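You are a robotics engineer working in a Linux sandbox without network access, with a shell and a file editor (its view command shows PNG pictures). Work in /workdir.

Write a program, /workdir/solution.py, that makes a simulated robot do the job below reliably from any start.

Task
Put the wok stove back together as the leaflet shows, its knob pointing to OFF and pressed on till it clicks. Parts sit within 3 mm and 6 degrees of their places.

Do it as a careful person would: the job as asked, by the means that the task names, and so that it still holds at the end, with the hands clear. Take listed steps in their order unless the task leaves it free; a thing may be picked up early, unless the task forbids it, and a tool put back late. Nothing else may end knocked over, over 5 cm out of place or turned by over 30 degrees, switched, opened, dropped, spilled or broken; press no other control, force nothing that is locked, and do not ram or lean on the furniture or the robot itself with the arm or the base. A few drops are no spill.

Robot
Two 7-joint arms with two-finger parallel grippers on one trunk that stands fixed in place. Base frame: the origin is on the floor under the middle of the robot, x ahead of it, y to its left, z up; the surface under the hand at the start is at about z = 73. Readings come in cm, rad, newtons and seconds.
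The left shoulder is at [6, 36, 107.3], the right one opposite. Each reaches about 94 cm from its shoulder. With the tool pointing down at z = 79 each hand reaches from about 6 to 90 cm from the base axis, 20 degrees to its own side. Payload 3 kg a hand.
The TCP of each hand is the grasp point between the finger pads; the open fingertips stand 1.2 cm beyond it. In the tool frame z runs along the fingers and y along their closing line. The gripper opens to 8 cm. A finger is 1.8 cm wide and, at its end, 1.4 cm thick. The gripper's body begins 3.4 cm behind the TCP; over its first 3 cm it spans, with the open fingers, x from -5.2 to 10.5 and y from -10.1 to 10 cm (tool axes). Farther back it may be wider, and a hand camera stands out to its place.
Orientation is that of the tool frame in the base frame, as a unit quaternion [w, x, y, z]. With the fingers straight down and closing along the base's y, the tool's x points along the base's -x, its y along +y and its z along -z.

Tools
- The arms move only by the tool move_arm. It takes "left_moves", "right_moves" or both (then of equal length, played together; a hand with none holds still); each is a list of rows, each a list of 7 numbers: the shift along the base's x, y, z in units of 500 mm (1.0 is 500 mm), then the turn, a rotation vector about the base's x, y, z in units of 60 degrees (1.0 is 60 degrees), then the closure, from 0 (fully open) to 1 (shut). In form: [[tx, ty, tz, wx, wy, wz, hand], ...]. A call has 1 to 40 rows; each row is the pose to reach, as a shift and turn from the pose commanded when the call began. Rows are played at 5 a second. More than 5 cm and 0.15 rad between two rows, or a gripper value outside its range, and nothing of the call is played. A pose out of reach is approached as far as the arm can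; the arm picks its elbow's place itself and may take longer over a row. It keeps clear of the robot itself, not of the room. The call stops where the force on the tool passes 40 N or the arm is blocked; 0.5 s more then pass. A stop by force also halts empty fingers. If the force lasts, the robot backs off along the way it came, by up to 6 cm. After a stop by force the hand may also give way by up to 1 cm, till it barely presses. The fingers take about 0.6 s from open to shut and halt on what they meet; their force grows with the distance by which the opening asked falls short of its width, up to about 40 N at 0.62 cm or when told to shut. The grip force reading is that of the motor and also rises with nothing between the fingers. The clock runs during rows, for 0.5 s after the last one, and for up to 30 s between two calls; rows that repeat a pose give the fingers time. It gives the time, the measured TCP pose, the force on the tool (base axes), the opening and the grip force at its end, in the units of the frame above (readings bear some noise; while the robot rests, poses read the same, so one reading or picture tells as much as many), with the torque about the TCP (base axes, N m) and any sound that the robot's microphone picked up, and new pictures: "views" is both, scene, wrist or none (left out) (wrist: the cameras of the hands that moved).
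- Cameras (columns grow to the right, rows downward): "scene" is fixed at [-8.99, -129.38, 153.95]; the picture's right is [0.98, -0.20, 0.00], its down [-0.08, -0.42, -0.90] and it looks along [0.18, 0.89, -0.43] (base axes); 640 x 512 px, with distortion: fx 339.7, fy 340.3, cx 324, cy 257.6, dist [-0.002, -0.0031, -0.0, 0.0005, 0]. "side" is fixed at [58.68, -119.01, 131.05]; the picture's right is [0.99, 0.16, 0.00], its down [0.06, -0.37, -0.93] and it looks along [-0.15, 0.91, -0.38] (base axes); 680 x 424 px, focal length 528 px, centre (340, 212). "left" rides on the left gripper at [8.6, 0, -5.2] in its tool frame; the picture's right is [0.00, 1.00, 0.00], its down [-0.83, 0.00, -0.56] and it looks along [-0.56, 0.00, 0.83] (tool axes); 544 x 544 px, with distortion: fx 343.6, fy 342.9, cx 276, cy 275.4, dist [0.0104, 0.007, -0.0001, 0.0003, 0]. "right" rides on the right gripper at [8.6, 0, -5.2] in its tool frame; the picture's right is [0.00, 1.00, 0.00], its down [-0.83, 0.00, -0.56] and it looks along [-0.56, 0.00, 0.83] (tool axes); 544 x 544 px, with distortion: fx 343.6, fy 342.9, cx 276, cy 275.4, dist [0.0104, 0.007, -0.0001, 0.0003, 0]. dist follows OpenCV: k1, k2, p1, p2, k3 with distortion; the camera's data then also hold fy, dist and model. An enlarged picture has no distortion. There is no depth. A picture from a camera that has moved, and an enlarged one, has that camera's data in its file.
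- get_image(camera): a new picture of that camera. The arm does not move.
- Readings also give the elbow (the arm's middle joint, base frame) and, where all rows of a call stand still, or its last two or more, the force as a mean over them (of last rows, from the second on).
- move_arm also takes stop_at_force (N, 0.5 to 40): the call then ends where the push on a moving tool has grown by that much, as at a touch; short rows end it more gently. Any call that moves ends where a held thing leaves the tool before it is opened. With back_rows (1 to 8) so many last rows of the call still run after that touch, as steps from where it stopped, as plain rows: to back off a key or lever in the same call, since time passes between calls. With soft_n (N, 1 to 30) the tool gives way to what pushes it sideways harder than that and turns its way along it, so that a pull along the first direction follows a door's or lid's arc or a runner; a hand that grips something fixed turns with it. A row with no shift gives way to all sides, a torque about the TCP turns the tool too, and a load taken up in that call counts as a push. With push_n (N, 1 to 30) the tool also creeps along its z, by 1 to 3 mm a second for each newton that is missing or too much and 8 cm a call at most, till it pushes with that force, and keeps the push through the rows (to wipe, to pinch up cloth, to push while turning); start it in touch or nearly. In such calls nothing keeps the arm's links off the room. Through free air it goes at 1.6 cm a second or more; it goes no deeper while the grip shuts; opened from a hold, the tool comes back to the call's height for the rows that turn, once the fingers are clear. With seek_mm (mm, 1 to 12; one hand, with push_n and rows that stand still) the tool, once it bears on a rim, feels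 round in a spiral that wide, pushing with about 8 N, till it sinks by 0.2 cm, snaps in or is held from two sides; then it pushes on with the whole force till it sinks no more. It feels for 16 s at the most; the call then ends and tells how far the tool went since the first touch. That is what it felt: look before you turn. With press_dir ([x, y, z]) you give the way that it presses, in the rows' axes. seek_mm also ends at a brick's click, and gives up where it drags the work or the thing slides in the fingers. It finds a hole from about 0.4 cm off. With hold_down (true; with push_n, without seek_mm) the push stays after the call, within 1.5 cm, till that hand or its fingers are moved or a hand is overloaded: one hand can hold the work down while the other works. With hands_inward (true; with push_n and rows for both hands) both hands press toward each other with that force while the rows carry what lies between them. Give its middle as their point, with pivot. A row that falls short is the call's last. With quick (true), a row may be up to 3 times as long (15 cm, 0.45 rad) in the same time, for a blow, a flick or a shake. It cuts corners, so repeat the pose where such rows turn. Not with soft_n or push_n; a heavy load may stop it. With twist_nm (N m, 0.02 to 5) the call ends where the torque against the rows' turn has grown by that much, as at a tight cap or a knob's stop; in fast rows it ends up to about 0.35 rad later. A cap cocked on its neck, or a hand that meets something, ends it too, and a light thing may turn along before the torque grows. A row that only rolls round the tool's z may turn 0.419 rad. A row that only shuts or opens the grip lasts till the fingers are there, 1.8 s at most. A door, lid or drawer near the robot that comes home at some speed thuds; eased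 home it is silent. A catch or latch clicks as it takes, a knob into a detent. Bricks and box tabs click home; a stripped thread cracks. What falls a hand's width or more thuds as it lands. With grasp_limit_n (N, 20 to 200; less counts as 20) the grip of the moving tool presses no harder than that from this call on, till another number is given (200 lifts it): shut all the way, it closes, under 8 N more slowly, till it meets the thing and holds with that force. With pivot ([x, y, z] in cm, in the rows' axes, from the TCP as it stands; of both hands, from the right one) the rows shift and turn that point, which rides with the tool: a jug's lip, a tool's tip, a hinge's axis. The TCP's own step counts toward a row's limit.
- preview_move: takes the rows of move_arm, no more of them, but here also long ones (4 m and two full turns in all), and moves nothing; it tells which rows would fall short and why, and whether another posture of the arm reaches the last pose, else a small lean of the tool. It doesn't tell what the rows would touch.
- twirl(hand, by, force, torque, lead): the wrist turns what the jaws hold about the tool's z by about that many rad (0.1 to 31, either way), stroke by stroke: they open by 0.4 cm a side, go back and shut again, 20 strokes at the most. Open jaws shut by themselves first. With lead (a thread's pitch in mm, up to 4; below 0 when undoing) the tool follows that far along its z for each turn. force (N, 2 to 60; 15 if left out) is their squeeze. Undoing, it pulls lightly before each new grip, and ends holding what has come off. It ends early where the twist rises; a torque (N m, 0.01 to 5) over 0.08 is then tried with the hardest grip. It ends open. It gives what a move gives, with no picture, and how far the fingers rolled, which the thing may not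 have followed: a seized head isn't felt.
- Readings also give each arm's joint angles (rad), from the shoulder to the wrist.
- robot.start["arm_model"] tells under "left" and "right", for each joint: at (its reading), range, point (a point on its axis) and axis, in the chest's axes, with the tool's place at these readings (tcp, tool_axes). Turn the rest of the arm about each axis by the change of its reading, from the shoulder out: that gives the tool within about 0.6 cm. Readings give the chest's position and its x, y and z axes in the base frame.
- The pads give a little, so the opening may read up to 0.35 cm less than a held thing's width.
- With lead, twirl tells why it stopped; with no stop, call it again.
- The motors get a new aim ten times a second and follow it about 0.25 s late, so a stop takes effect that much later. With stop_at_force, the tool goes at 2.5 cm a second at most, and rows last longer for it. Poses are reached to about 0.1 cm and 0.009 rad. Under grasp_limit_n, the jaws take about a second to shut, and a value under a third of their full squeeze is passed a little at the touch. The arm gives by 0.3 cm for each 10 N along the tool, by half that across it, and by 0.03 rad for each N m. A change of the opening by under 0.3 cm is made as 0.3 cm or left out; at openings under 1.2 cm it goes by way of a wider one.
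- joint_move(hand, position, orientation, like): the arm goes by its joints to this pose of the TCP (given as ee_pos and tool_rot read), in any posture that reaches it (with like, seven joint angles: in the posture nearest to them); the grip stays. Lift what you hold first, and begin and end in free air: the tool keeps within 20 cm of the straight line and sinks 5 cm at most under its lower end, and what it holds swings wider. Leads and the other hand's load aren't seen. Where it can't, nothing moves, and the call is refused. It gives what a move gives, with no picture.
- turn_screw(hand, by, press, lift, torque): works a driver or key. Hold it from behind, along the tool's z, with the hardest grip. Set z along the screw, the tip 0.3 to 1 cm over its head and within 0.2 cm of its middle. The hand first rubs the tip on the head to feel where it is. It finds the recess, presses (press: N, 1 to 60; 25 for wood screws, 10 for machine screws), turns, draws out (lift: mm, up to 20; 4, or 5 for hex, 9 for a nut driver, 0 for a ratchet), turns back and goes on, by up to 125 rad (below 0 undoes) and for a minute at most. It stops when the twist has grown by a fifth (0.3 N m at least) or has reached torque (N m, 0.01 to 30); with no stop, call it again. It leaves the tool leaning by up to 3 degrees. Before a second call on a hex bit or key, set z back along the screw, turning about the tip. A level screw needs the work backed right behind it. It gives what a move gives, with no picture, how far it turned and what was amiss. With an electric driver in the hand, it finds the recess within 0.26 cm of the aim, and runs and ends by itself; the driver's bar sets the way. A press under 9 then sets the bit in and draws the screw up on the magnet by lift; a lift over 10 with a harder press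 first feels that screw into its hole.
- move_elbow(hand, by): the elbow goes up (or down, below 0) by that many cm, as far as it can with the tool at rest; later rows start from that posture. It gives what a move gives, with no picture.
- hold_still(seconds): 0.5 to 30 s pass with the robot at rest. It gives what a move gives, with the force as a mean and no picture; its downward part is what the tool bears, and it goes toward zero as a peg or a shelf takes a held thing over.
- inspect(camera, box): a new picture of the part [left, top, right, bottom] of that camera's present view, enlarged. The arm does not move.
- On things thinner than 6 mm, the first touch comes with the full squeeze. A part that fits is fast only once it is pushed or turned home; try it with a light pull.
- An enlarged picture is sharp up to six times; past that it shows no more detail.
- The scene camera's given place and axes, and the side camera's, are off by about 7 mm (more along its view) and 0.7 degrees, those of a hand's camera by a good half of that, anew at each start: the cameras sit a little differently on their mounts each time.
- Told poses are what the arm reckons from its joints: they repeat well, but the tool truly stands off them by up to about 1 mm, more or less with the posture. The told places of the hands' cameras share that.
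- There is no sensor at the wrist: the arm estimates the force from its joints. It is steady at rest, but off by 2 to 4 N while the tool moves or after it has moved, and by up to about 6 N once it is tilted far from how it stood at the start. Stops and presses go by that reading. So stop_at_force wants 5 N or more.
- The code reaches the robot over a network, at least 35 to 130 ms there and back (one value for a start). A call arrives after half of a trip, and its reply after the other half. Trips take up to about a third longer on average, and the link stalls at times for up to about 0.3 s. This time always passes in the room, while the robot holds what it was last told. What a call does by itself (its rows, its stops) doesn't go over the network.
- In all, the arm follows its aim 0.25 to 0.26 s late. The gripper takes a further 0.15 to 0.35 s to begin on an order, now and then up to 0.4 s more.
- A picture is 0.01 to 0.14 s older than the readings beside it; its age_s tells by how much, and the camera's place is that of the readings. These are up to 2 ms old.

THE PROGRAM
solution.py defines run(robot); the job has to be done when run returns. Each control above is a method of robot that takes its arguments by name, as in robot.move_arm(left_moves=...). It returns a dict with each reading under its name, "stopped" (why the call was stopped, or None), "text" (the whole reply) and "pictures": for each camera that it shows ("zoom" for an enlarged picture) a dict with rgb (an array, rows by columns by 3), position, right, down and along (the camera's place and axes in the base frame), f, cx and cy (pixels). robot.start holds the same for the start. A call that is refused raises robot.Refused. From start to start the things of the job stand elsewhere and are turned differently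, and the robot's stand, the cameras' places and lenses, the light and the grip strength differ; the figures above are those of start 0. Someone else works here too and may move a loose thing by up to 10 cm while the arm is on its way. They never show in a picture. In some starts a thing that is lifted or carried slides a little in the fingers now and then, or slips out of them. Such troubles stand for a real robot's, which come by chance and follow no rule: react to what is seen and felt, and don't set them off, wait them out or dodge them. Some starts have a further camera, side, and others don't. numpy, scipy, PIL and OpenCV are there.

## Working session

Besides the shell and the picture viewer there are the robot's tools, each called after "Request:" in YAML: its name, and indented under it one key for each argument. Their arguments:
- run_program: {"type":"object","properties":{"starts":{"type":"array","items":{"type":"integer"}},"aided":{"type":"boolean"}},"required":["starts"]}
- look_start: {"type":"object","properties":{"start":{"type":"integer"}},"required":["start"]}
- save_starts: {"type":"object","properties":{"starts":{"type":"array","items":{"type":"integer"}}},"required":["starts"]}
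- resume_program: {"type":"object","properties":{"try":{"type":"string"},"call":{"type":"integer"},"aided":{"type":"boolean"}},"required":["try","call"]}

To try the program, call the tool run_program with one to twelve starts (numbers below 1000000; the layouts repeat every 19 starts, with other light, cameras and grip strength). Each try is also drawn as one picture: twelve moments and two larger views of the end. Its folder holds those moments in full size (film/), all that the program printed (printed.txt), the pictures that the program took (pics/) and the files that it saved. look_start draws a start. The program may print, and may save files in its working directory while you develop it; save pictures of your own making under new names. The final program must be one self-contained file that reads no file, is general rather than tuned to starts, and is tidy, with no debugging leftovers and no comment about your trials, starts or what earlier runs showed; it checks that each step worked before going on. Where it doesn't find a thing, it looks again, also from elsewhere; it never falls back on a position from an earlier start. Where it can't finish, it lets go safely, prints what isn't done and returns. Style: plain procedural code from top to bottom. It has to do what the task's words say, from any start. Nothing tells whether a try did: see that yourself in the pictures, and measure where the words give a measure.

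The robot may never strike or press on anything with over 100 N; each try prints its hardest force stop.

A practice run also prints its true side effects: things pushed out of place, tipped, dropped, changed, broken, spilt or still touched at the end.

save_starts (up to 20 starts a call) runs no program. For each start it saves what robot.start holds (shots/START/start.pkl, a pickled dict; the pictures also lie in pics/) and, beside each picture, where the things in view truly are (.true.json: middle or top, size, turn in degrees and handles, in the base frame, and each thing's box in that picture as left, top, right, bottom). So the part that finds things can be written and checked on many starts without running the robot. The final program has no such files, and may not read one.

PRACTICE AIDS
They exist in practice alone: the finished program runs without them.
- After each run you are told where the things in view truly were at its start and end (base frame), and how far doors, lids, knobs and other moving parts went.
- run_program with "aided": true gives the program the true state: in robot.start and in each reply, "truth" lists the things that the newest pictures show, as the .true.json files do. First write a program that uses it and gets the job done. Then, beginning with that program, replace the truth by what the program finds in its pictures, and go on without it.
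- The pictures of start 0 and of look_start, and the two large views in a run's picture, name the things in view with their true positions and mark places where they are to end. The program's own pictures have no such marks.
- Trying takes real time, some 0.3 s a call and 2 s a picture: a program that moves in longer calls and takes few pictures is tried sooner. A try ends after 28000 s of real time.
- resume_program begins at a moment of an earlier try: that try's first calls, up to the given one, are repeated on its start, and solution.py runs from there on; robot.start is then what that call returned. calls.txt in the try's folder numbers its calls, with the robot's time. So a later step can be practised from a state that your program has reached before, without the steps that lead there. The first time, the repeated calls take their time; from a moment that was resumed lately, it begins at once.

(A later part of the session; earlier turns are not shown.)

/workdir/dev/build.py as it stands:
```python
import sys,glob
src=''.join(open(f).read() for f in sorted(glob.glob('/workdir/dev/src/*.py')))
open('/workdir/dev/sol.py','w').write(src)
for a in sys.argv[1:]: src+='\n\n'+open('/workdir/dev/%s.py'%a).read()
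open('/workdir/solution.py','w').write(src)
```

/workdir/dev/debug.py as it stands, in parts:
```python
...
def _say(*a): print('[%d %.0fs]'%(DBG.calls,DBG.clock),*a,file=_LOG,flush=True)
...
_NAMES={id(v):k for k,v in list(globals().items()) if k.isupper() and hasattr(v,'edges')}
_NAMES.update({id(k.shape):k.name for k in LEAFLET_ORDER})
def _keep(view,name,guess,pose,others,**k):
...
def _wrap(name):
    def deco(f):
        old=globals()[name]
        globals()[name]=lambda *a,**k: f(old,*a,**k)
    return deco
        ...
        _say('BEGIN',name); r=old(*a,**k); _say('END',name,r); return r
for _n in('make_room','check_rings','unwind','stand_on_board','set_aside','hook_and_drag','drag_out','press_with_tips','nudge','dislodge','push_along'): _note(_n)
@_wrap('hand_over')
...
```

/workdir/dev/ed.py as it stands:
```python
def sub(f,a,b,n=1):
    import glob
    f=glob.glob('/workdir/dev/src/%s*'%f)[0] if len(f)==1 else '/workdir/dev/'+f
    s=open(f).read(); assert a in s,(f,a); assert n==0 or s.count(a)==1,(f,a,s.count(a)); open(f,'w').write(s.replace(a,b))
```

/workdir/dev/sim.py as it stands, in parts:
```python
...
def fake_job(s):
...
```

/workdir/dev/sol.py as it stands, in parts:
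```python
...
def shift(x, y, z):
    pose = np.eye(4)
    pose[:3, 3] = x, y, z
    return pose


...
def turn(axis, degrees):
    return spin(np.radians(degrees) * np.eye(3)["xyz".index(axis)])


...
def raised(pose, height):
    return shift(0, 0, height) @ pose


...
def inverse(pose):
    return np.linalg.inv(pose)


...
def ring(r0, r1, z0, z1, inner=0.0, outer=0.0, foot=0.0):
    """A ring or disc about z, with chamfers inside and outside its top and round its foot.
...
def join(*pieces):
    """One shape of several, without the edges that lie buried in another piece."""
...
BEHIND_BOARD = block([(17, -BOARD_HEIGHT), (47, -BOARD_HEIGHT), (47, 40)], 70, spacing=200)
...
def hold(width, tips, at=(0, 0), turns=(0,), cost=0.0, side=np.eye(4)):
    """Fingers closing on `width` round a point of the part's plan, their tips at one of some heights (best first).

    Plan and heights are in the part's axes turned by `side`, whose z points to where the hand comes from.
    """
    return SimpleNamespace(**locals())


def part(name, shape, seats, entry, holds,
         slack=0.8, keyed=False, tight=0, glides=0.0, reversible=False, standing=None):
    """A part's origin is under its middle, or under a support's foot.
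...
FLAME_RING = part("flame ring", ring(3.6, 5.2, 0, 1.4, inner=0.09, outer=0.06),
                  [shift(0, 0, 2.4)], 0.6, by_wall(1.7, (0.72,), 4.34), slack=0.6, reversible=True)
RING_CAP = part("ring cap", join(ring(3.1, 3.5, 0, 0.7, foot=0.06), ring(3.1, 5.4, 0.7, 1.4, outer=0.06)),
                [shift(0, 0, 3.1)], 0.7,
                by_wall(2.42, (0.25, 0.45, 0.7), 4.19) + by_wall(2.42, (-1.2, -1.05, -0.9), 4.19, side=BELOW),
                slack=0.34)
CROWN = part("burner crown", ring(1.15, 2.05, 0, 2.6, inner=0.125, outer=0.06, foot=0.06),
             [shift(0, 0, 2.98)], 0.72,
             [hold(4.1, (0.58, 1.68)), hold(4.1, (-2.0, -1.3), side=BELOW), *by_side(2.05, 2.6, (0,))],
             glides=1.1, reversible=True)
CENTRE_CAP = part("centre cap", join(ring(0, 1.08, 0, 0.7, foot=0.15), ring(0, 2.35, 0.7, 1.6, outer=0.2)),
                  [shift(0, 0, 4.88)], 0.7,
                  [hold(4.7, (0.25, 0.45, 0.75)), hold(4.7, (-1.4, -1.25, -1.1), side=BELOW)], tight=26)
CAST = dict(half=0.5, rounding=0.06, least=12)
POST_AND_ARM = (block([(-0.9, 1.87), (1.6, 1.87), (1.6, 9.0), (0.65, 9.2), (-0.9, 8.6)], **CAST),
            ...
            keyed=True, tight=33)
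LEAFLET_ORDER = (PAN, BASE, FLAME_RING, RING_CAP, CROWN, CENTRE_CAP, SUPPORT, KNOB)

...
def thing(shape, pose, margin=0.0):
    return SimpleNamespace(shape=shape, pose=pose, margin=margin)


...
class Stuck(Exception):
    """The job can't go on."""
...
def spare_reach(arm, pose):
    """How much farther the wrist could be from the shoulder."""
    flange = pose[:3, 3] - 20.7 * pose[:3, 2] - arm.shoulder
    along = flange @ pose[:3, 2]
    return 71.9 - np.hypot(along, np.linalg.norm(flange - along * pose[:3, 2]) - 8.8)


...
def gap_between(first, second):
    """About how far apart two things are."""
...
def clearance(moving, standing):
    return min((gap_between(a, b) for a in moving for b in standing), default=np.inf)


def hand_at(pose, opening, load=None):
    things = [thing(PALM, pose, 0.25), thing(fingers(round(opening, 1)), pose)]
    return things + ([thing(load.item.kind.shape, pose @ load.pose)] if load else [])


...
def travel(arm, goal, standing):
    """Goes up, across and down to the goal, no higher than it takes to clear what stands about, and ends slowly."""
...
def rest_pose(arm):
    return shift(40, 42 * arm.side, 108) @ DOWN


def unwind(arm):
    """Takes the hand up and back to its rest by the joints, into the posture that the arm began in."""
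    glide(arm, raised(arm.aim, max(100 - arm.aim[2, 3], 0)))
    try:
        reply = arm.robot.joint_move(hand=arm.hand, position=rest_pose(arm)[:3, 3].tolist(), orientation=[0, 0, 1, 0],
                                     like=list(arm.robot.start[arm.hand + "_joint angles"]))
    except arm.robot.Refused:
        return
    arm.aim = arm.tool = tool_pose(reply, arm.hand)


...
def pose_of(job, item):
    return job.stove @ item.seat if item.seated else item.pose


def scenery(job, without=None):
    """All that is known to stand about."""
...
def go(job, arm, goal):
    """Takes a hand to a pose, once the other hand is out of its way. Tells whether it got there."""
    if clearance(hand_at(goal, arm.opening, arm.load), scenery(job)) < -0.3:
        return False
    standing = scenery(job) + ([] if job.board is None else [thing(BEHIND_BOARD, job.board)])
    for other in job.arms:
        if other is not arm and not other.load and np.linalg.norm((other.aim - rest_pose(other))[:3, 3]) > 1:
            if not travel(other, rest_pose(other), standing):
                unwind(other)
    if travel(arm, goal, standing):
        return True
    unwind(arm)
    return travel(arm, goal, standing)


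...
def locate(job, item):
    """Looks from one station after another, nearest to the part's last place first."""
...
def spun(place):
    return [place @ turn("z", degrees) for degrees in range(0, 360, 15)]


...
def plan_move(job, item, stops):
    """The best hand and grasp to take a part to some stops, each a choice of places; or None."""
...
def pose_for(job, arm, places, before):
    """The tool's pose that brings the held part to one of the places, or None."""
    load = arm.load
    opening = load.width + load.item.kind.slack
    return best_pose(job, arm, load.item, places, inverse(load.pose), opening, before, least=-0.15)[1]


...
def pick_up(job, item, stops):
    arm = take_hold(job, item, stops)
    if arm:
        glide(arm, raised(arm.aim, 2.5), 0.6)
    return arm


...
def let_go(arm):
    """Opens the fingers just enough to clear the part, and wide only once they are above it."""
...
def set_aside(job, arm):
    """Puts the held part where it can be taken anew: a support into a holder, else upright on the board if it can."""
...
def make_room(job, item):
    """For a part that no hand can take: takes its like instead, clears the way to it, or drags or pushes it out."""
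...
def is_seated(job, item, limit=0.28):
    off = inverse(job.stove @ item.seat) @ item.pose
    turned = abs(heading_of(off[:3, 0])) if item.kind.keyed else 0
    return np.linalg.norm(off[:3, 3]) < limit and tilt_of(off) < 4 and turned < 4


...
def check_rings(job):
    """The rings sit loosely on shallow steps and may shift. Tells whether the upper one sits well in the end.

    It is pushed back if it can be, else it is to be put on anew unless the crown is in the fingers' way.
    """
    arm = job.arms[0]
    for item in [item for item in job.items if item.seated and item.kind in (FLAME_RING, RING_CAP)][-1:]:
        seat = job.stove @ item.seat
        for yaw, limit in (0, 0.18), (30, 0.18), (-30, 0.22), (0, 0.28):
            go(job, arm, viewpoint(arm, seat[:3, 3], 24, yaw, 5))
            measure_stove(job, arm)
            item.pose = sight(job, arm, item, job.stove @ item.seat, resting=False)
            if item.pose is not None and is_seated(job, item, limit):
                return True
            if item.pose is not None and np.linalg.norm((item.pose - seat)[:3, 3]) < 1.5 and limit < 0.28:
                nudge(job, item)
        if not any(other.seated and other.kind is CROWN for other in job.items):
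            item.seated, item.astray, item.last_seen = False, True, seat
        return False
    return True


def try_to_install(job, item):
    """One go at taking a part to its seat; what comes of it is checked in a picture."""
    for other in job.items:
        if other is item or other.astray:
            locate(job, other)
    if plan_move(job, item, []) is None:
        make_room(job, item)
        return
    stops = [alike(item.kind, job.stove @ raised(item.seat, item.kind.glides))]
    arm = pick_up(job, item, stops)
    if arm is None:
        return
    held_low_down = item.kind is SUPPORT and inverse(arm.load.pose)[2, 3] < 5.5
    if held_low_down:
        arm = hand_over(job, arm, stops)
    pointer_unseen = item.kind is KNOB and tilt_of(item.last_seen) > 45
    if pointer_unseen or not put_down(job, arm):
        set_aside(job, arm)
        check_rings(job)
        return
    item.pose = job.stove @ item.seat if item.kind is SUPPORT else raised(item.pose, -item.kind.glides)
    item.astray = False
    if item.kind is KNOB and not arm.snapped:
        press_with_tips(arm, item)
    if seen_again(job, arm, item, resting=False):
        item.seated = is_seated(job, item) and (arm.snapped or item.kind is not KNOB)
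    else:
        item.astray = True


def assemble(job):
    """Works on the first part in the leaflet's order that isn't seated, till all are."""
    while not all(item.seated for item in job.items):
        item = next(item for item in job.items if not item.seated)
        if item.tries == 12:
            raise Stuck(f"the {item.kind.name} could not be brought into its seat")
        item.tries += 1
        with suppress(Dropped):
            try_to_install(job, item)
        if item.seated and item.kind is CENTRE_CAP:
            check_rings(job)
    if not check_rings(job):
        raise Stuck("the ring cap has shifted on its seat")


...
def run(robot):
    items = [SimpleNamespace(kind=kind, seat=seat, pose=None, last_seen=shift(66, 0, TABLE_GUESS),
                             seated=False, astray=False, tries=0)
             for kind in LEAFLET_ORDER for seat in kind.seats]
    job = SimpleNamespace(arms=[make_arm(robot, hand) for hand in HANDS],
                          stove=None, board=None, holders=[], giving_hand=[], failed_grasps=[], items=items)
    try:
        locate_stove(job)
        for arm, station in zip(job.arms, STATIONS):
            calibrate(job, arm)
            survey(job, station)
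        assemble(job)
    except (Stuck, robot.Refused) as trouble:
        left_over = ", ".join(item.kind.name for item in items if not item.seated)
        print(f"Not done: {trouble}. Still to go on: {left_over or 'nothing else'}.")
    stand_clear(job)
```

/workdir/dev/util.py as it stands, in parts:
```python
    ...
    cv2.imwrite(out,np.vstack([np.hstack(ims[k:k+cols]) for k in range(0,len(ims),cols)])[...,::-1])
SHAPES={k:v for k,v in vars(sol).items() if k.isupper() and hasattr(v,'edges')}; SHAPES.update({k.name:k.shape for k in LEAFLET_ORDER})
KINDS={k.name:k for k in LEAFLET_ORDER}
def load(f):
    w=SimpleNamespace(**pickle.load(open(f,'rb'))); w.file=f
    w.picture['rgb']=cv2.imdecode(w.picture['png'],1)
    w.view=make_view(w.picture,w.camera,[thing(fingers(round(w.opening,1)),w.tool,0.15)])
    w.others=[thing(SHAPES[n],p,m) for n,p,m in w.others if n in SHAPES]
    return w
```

View /tmp/a.png

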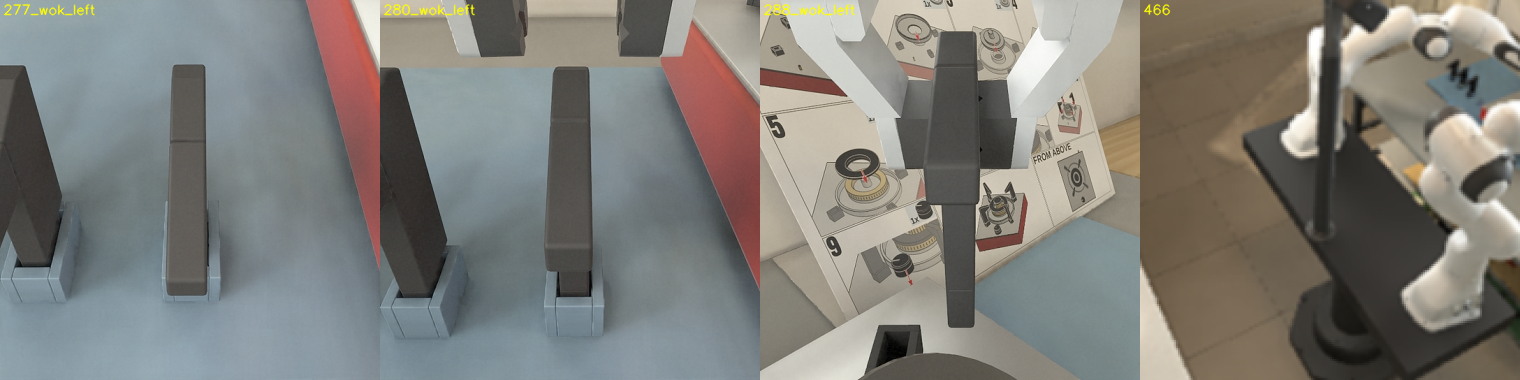

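```bash
cd /workdir/dev && cat > t53.py <<'EOF'
from sim import *
job=fake_job(1)
for i in job.items[:6]: i.seated=True
a=load('/workdir/runs/068_start134/v280_wok_support.pkl'); b=load('/workdir/runs/068_start134/v288_wok_support.pkl')
arm=job.arms[1]; item=min(job.items[6:10],key=lambda i:abs(i.pose[1,3]-22.5)); item.pose=None
arm.load=SimpleNamespace(item=item,pose=inverse(b.tool)@b.pose,width=1); arm.opening=1.0
arm.aim=raised(a.pose@inverse(arm.load.pose),2.5)
got=[]; sol.play=lambda arm,p,**k: (got.extend(p),False)[1]
travel(arm,raised(b.tool,0.5),scenery(job)+[thing(BEHIND_BOARD,job.board)])
for p in got:
    H=hand_at(p,1,arm.load)
    print(p[:3,3],(p@arm.load.pose)[:3,3],'cap %.1f ring %.1f'%tuple(clearance(H,[thing(job.items[k].kind.shape,job.stove@job.items[k].seat)]) for k in (5,3)),'reach %.1f'%spare_reach(arm,p))
EOF
OMP_NUM_THREADS=1 python3 t53.py; grep -n -i -E "someone|moved by|mover" ../runs/068_start134/printed.txt ../runs/068_start134/calls.txt | head
```

```text
[64.47 22.59 86.88] [64.63 22.5  79.64] cap 6.9 ring 6.1 reach 26.8
[64.47 22.59 89.68] [64.63 22.5  82.44] cap 7.8 ring 7.7 reach 27.0
[64.47 22.59 92.48] [64.63 22.5  85.24] cap 10.2 ring 9.9 reach 26.9
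[64.47 22.59 95.28] [64.63 22.5  88.04] cap 11.3 ring 11.9 reach 26.7
[64.47 22.59 98.08] [64.63 22.5  90.84] cap 13.0 ring 12.9 reach 26.4
[65.94 19.71 98.08] [66.1  19.6  90.84] cap 11.9 ring 10.1 reach 24.3
[67.41 16.83 98.08] [67.57 16.71 90.84] cap 9.7 ring 6.8 reach 22.2
[68.89 13.95 98.08] [69.04 13.81 90.84] cap 6.5 ring 5.1 reach 20.0
[70.36 11.06 98.08] [70.51 10.92 90.84] cap 4.0 ring 5.1 reach 17.7
[71.83  8.18 98.08] [71.98  8.02 90.84] cap 3.2 ring 5.1 reach 15.3
[73.31  5.3  98.08] [73.45  5.12 90.84] cap 3.2 ring 5.1 reach 12.8
[74.78  2.42 98.08] [74.91  2.23 90.84] cap 3.1 ring 5.1 reach 10.2
[76.25 -0.47 98.08] [76.38 -0.67 90.84] cap 3.1 ring 5.1 reach 7.6
[77.73 -3.35 98.08] [77.84 -3.57 90.84] cap 3.9 ring 5.1 reach 4.9
[78.9  -6.06 98.08] [79.   -6.29 90.84] cap 6.8 ring 5.1 reach 2.5
[78.95 -6.09 97.2 ] [79.05 -6.32 89.96] cap 6.9 ring 4.2 reach 2.5
[79.   -6.12 96.32] [79.1  -6.35 89.07] cap 6.8 ring 3.9 reach 2.6
[79.05 -6.14 95.44] [79.15 -6.37 88.19] cap 6.2 ring 3.9 reach 2.6
[79.1  -6.17 94.55] [79.2  -6.4  87.31] cap 5.5 ring 4.0 reach 2.6
[79.15 -6.2  93.67] [79.25 -6.43 86.43] cap 4.9 ring 4.0 reach 2.5
[79.2  -6.23 92.79] [79.3  -6.46 85.54] cap 4.4 ring 4.1 reach 2.5
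[79.2  -6.23 92.79] [79.3  -6.46 85.54] cap 4.4 ring 4.1 reach 2.5
```

```bash
cd /workdir/dev && python3 - <<'EOF'
from ed import sub
sub('a','''CAST = dict(''','''# Once its cap is pressed in, the crown comes off with it.
CAPPED_CROWN = part("crown with its cap", join(ring(1.15, 2.05, 0, 2.6, foot=0.06), ring(0, 2.35, 2.6, 3.5, outer=0.2)),
                    CROWN.seats, 1.72, [hold(4.7, (1.9, 2.3))])
CAST = dict(''')
sub('a','''LEAFLET_ORDER = (''','''LOOSE_RINGS = (FLAME_RING, RING_CAP)
LEAFLET_ORDER = (''')
sub('g','''    """The rings sit loosely on shallow steps and may shift. Tells whether the upper one sits well in the end.

    It is pushed back if it can be, else it is to be put on anew unless the crown is in the fingers' way.
    """
    arm = job.arms[0]
    for item in [item for item in job.items if item.seated and item.kind in (FLAME_RING, RING_CAP)][-1:]:
''','''    """The rings sit loosely on shallow steps and may shift. The upper one is then pushed back, or is to go on anew."""
    arm = max(job.arms, key=away_from_rest)
    for item in [item for item in job.items if item.seated and item.kind in LOOSE_RINGS][-1:]:
''')
sub('g','''is_seated(job, item, limit):
                return True
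''','''is_seated(job, item, limit):
                return
''')
sub('g','''        if not any(other.seated and other.kind is CROWN for other in job.items):
            item.seated, item.astray, item.last_seen = False, True, seat
        return False
    return True
''','''        item.seated, item.astray, item.last_seen = False, True, seat


def crown_in_the_way(job, item):
    """The crown, if it has to come off before this part can go on. A ring that leans on it is taken away first."""
    crown = next(one for one in job.items if one.kind in (CROWN, CAPPED_CROWN))
    pose = pose_of(job, crown)
    if item.kind in LOOSE_RINGS and pose is not None and np.linalg.norm((pose - job.stove @ crown.seat)[:3, 3]) < 3:
        leaning = gap_between(thing(item.kind.shape, item.pose), thing(crown.kind.shape, pose)) < 1.5
        if not leaning or plan_move(job, item, []) is None:
            return crown
    return None


def take_off(job, crown):
    """Sets the crown aside, with its cap if that is in."""
    if any(one.kind is CENTRE_CAP and one.seated for one in job.items):
        crown.kind, job.items = CAPPED_CROWN, [one for one in job.items if one.kind is not CENTRE_CAP]
    crown.pose, crown.seated = pose_of(job, crown), False
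    arm = pick_up(job, crown, [])
    if arm:
        set_aside(job, arm)
    crown.astray = crown.pose is None
''')
sub('g','''    if plan_move(job, item, []) is None:
        make_room(job, item)
''','''    crown = crown_in_the_way(job, item)
    if crown:
        take_off(job, crown)
        return
    if plan_move(job, item, []) is None:
        make_room(job, item)
''')
sub('g','''        if item.seated and item.kind is CENTRE_CAP:
            check_rings(job)
    if not check_rings(job):
        raise Stuck("the ring cap has shifted on its seat")
''','''        if item.seated and item.kind not in LOOSE_RINGS:
            check_rings(job)
''')
sub('g','for item in items if not item.seated)','for item in job.items if not item.seated)')
sub('d','''def unwind(arm):''','''def away_from_rest(arm):
    return np.linalg.norm((arm.aim - rest_pose(arm))[:3, 3])


def unwind(arm):''')
sub('e','np.linalg.norm((other.aim - rest_pose(other))[:3, 3]) > 1:','away_from_rest(other) > 1:')
sub('debug.py',"for _n in('make_room','check_rings',","for _n in('make_room','take_off',")
sub('debug.py',"for k in LEAFLET_ORDER})","for k in (*LEAFLET_ORDER,CAPPED_CROWN)})")
sub('util.py',"SHAPES.update({k.name:k.shape for k in LEAFLET_ORDER})","SHAPES.update({k.name:k.shape for k in (*LEAFLET_ORDER,CAPPED_CROWN)})")
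EOF
cat > ringtest.py <<'EOF'
@_wrap('assemble')
def _(old,job):
    global check_rings
    rng=np.random.default_rng(int(1e5*job.stove[0,3])%10000)
    everything=job.items; cap=everything[3]; n=int(rng.choice([0,0,1,2,4])); _say('TEST supports',n)
    real=check_rings; check_rings=lambda job: None
    def only(keep):
        for i in everything:
            if not any(i is k for k in keep) and not i.seated:
                locate(job,i); i.true_seat,i.seat,i.seated=i.seat,inverse(job.stove)@i.pose,True
    only(everything[:3]+everything[4:6+n]); old(job)
    cap.seat,cap.seated=cap.true_seat,False
    arm=None
    while not arm:
        locate(job,cap)
        with suppress(Dropped): arm=pick_up(job,cap,[])
    for _ in range(300):
        a=rng.uniform(0,360); r=rng.uniform(1.5,6.5)
        place=job.stove@turn('z',a)@shift(r,0,7.2)@turn('y',rng.uniform(0,25))
        if clearance([thing(cap.kind.shape,place)],scenery(job))<0.2: place=raised(place,3)
        if clearance([thing(cap.kind.shape,place)],scenery(job))<0.2: continue
        goal=pose_for(job,arm,spun(place),arm.aim)
        if goal is not None and go(job,arm,goal): break
    _say('DROPPED on purpose ring cap %.0f %.1f'%(a,r)); let_go(arm); cap.seated=True
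    check_rings=real; check_rings(job); old(job)
EOF
python3 build.py debug ringtest; awk 'length>120' sol.py; python3 -c "import sol"
```

```text
(no output)
```

Request:
run_program:
  starts: [20]

```text
start 20: the program ran to its end; ended at 766 s after 443 calls; force stops 0; side effects: none; picture: runs/069_start20/film.png
truly, at the start (base frame, cm): drip pan middle [79.8, 38.3, 75.0], turned -118.0 degrees; burner base middle [82.8, -17.5, 76.5], turned -90.0 degrees; flame ring middle [82.8, -30.5, 74.9], turned -90.0 degrees; ring cap middle [68.8, -30.5, 74.9], turned -90.0 degrees; burner crown middle [71.3, -17.5, 75.5], turned -90.0 degrees; centre cap middle [52.3, 2.2, 73.8], turned 167.0 degrees; wok support middle [63.6, 39.0, 78.8], turned 0.0 degrees; wok support middle [63.6, 33.5, 78.8], turned 0.0 degrees; wok support middle [63.6, 28.0, 78.8], turned 0.0 degrees; wok support middle [63.6, 22.5, 78.8], turned 0.0 degrees; gas knob middle [59.2, -33.0, 75.4], turned 15.0 degrees; wok stove middle [72.9, 3.0, 78.6], turned -90.0 degrees
truly, at the end (base frame, cm): drip pan middle [74.0, 3.0, 82.0], turned -120.0 degrees; burner base middle [74.1, 3.0, 83.6], turned -90.0 degrees; flame ring middle [74.1, 3.0, 84.3], turned -90.0 degrees; ring cap middle [74.0, 3.0, 85.0], turned -26.0 degrees; burner crown middle [74.1, 3.0, 85.5], turned 178.0 degrees; centre cap middle [74.0, 3.0, 86.9], turned 76.0 degrees; wok support middle [63.6, 39.0, 78.8], turned 0.0 degrees; wok support middle [63.6, 33.5, 78.8], turned 0.0 degrees; wok support middle [80.4, 9.3, 85.8], turned 45.0 degrees; wok support middle [80.4, -3.4, 85.8], turned -45.0 degrees; gas knob middle [59.2, -33.0, 75.4], turned 15.0 degrees
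```

```bash
cd /workdir; ls runs | tail -8; wc -l dev/src/*.py; cat dev/build.py
```

```text
066_start25
067_start20
067_start22
067_start26
067_start30
067_start33
068_start134
069_start20
  331 dev/src/a_geometry.py
  163 dev/src/b_vision.py
  204 dev/src/c_search.py
  202 dev/src/d_arms.py
  297 dev/src/e_find.py
  113 dev/src/f_plan.py
  465 dev/src/g_work.py
 1775 total
import sys,glob
src=''.join(open(f).read() for f in sorted(glob.glob('/workdir/dev/src/*.py')))
open('/workdir/dev/sol.py','w').write(src)
for a in sys.argv[1:]: src+='\n\n'+open('/workdir/dev/%s.py'%a).read()
open('/workdir/solution.py','w').write(src)
```

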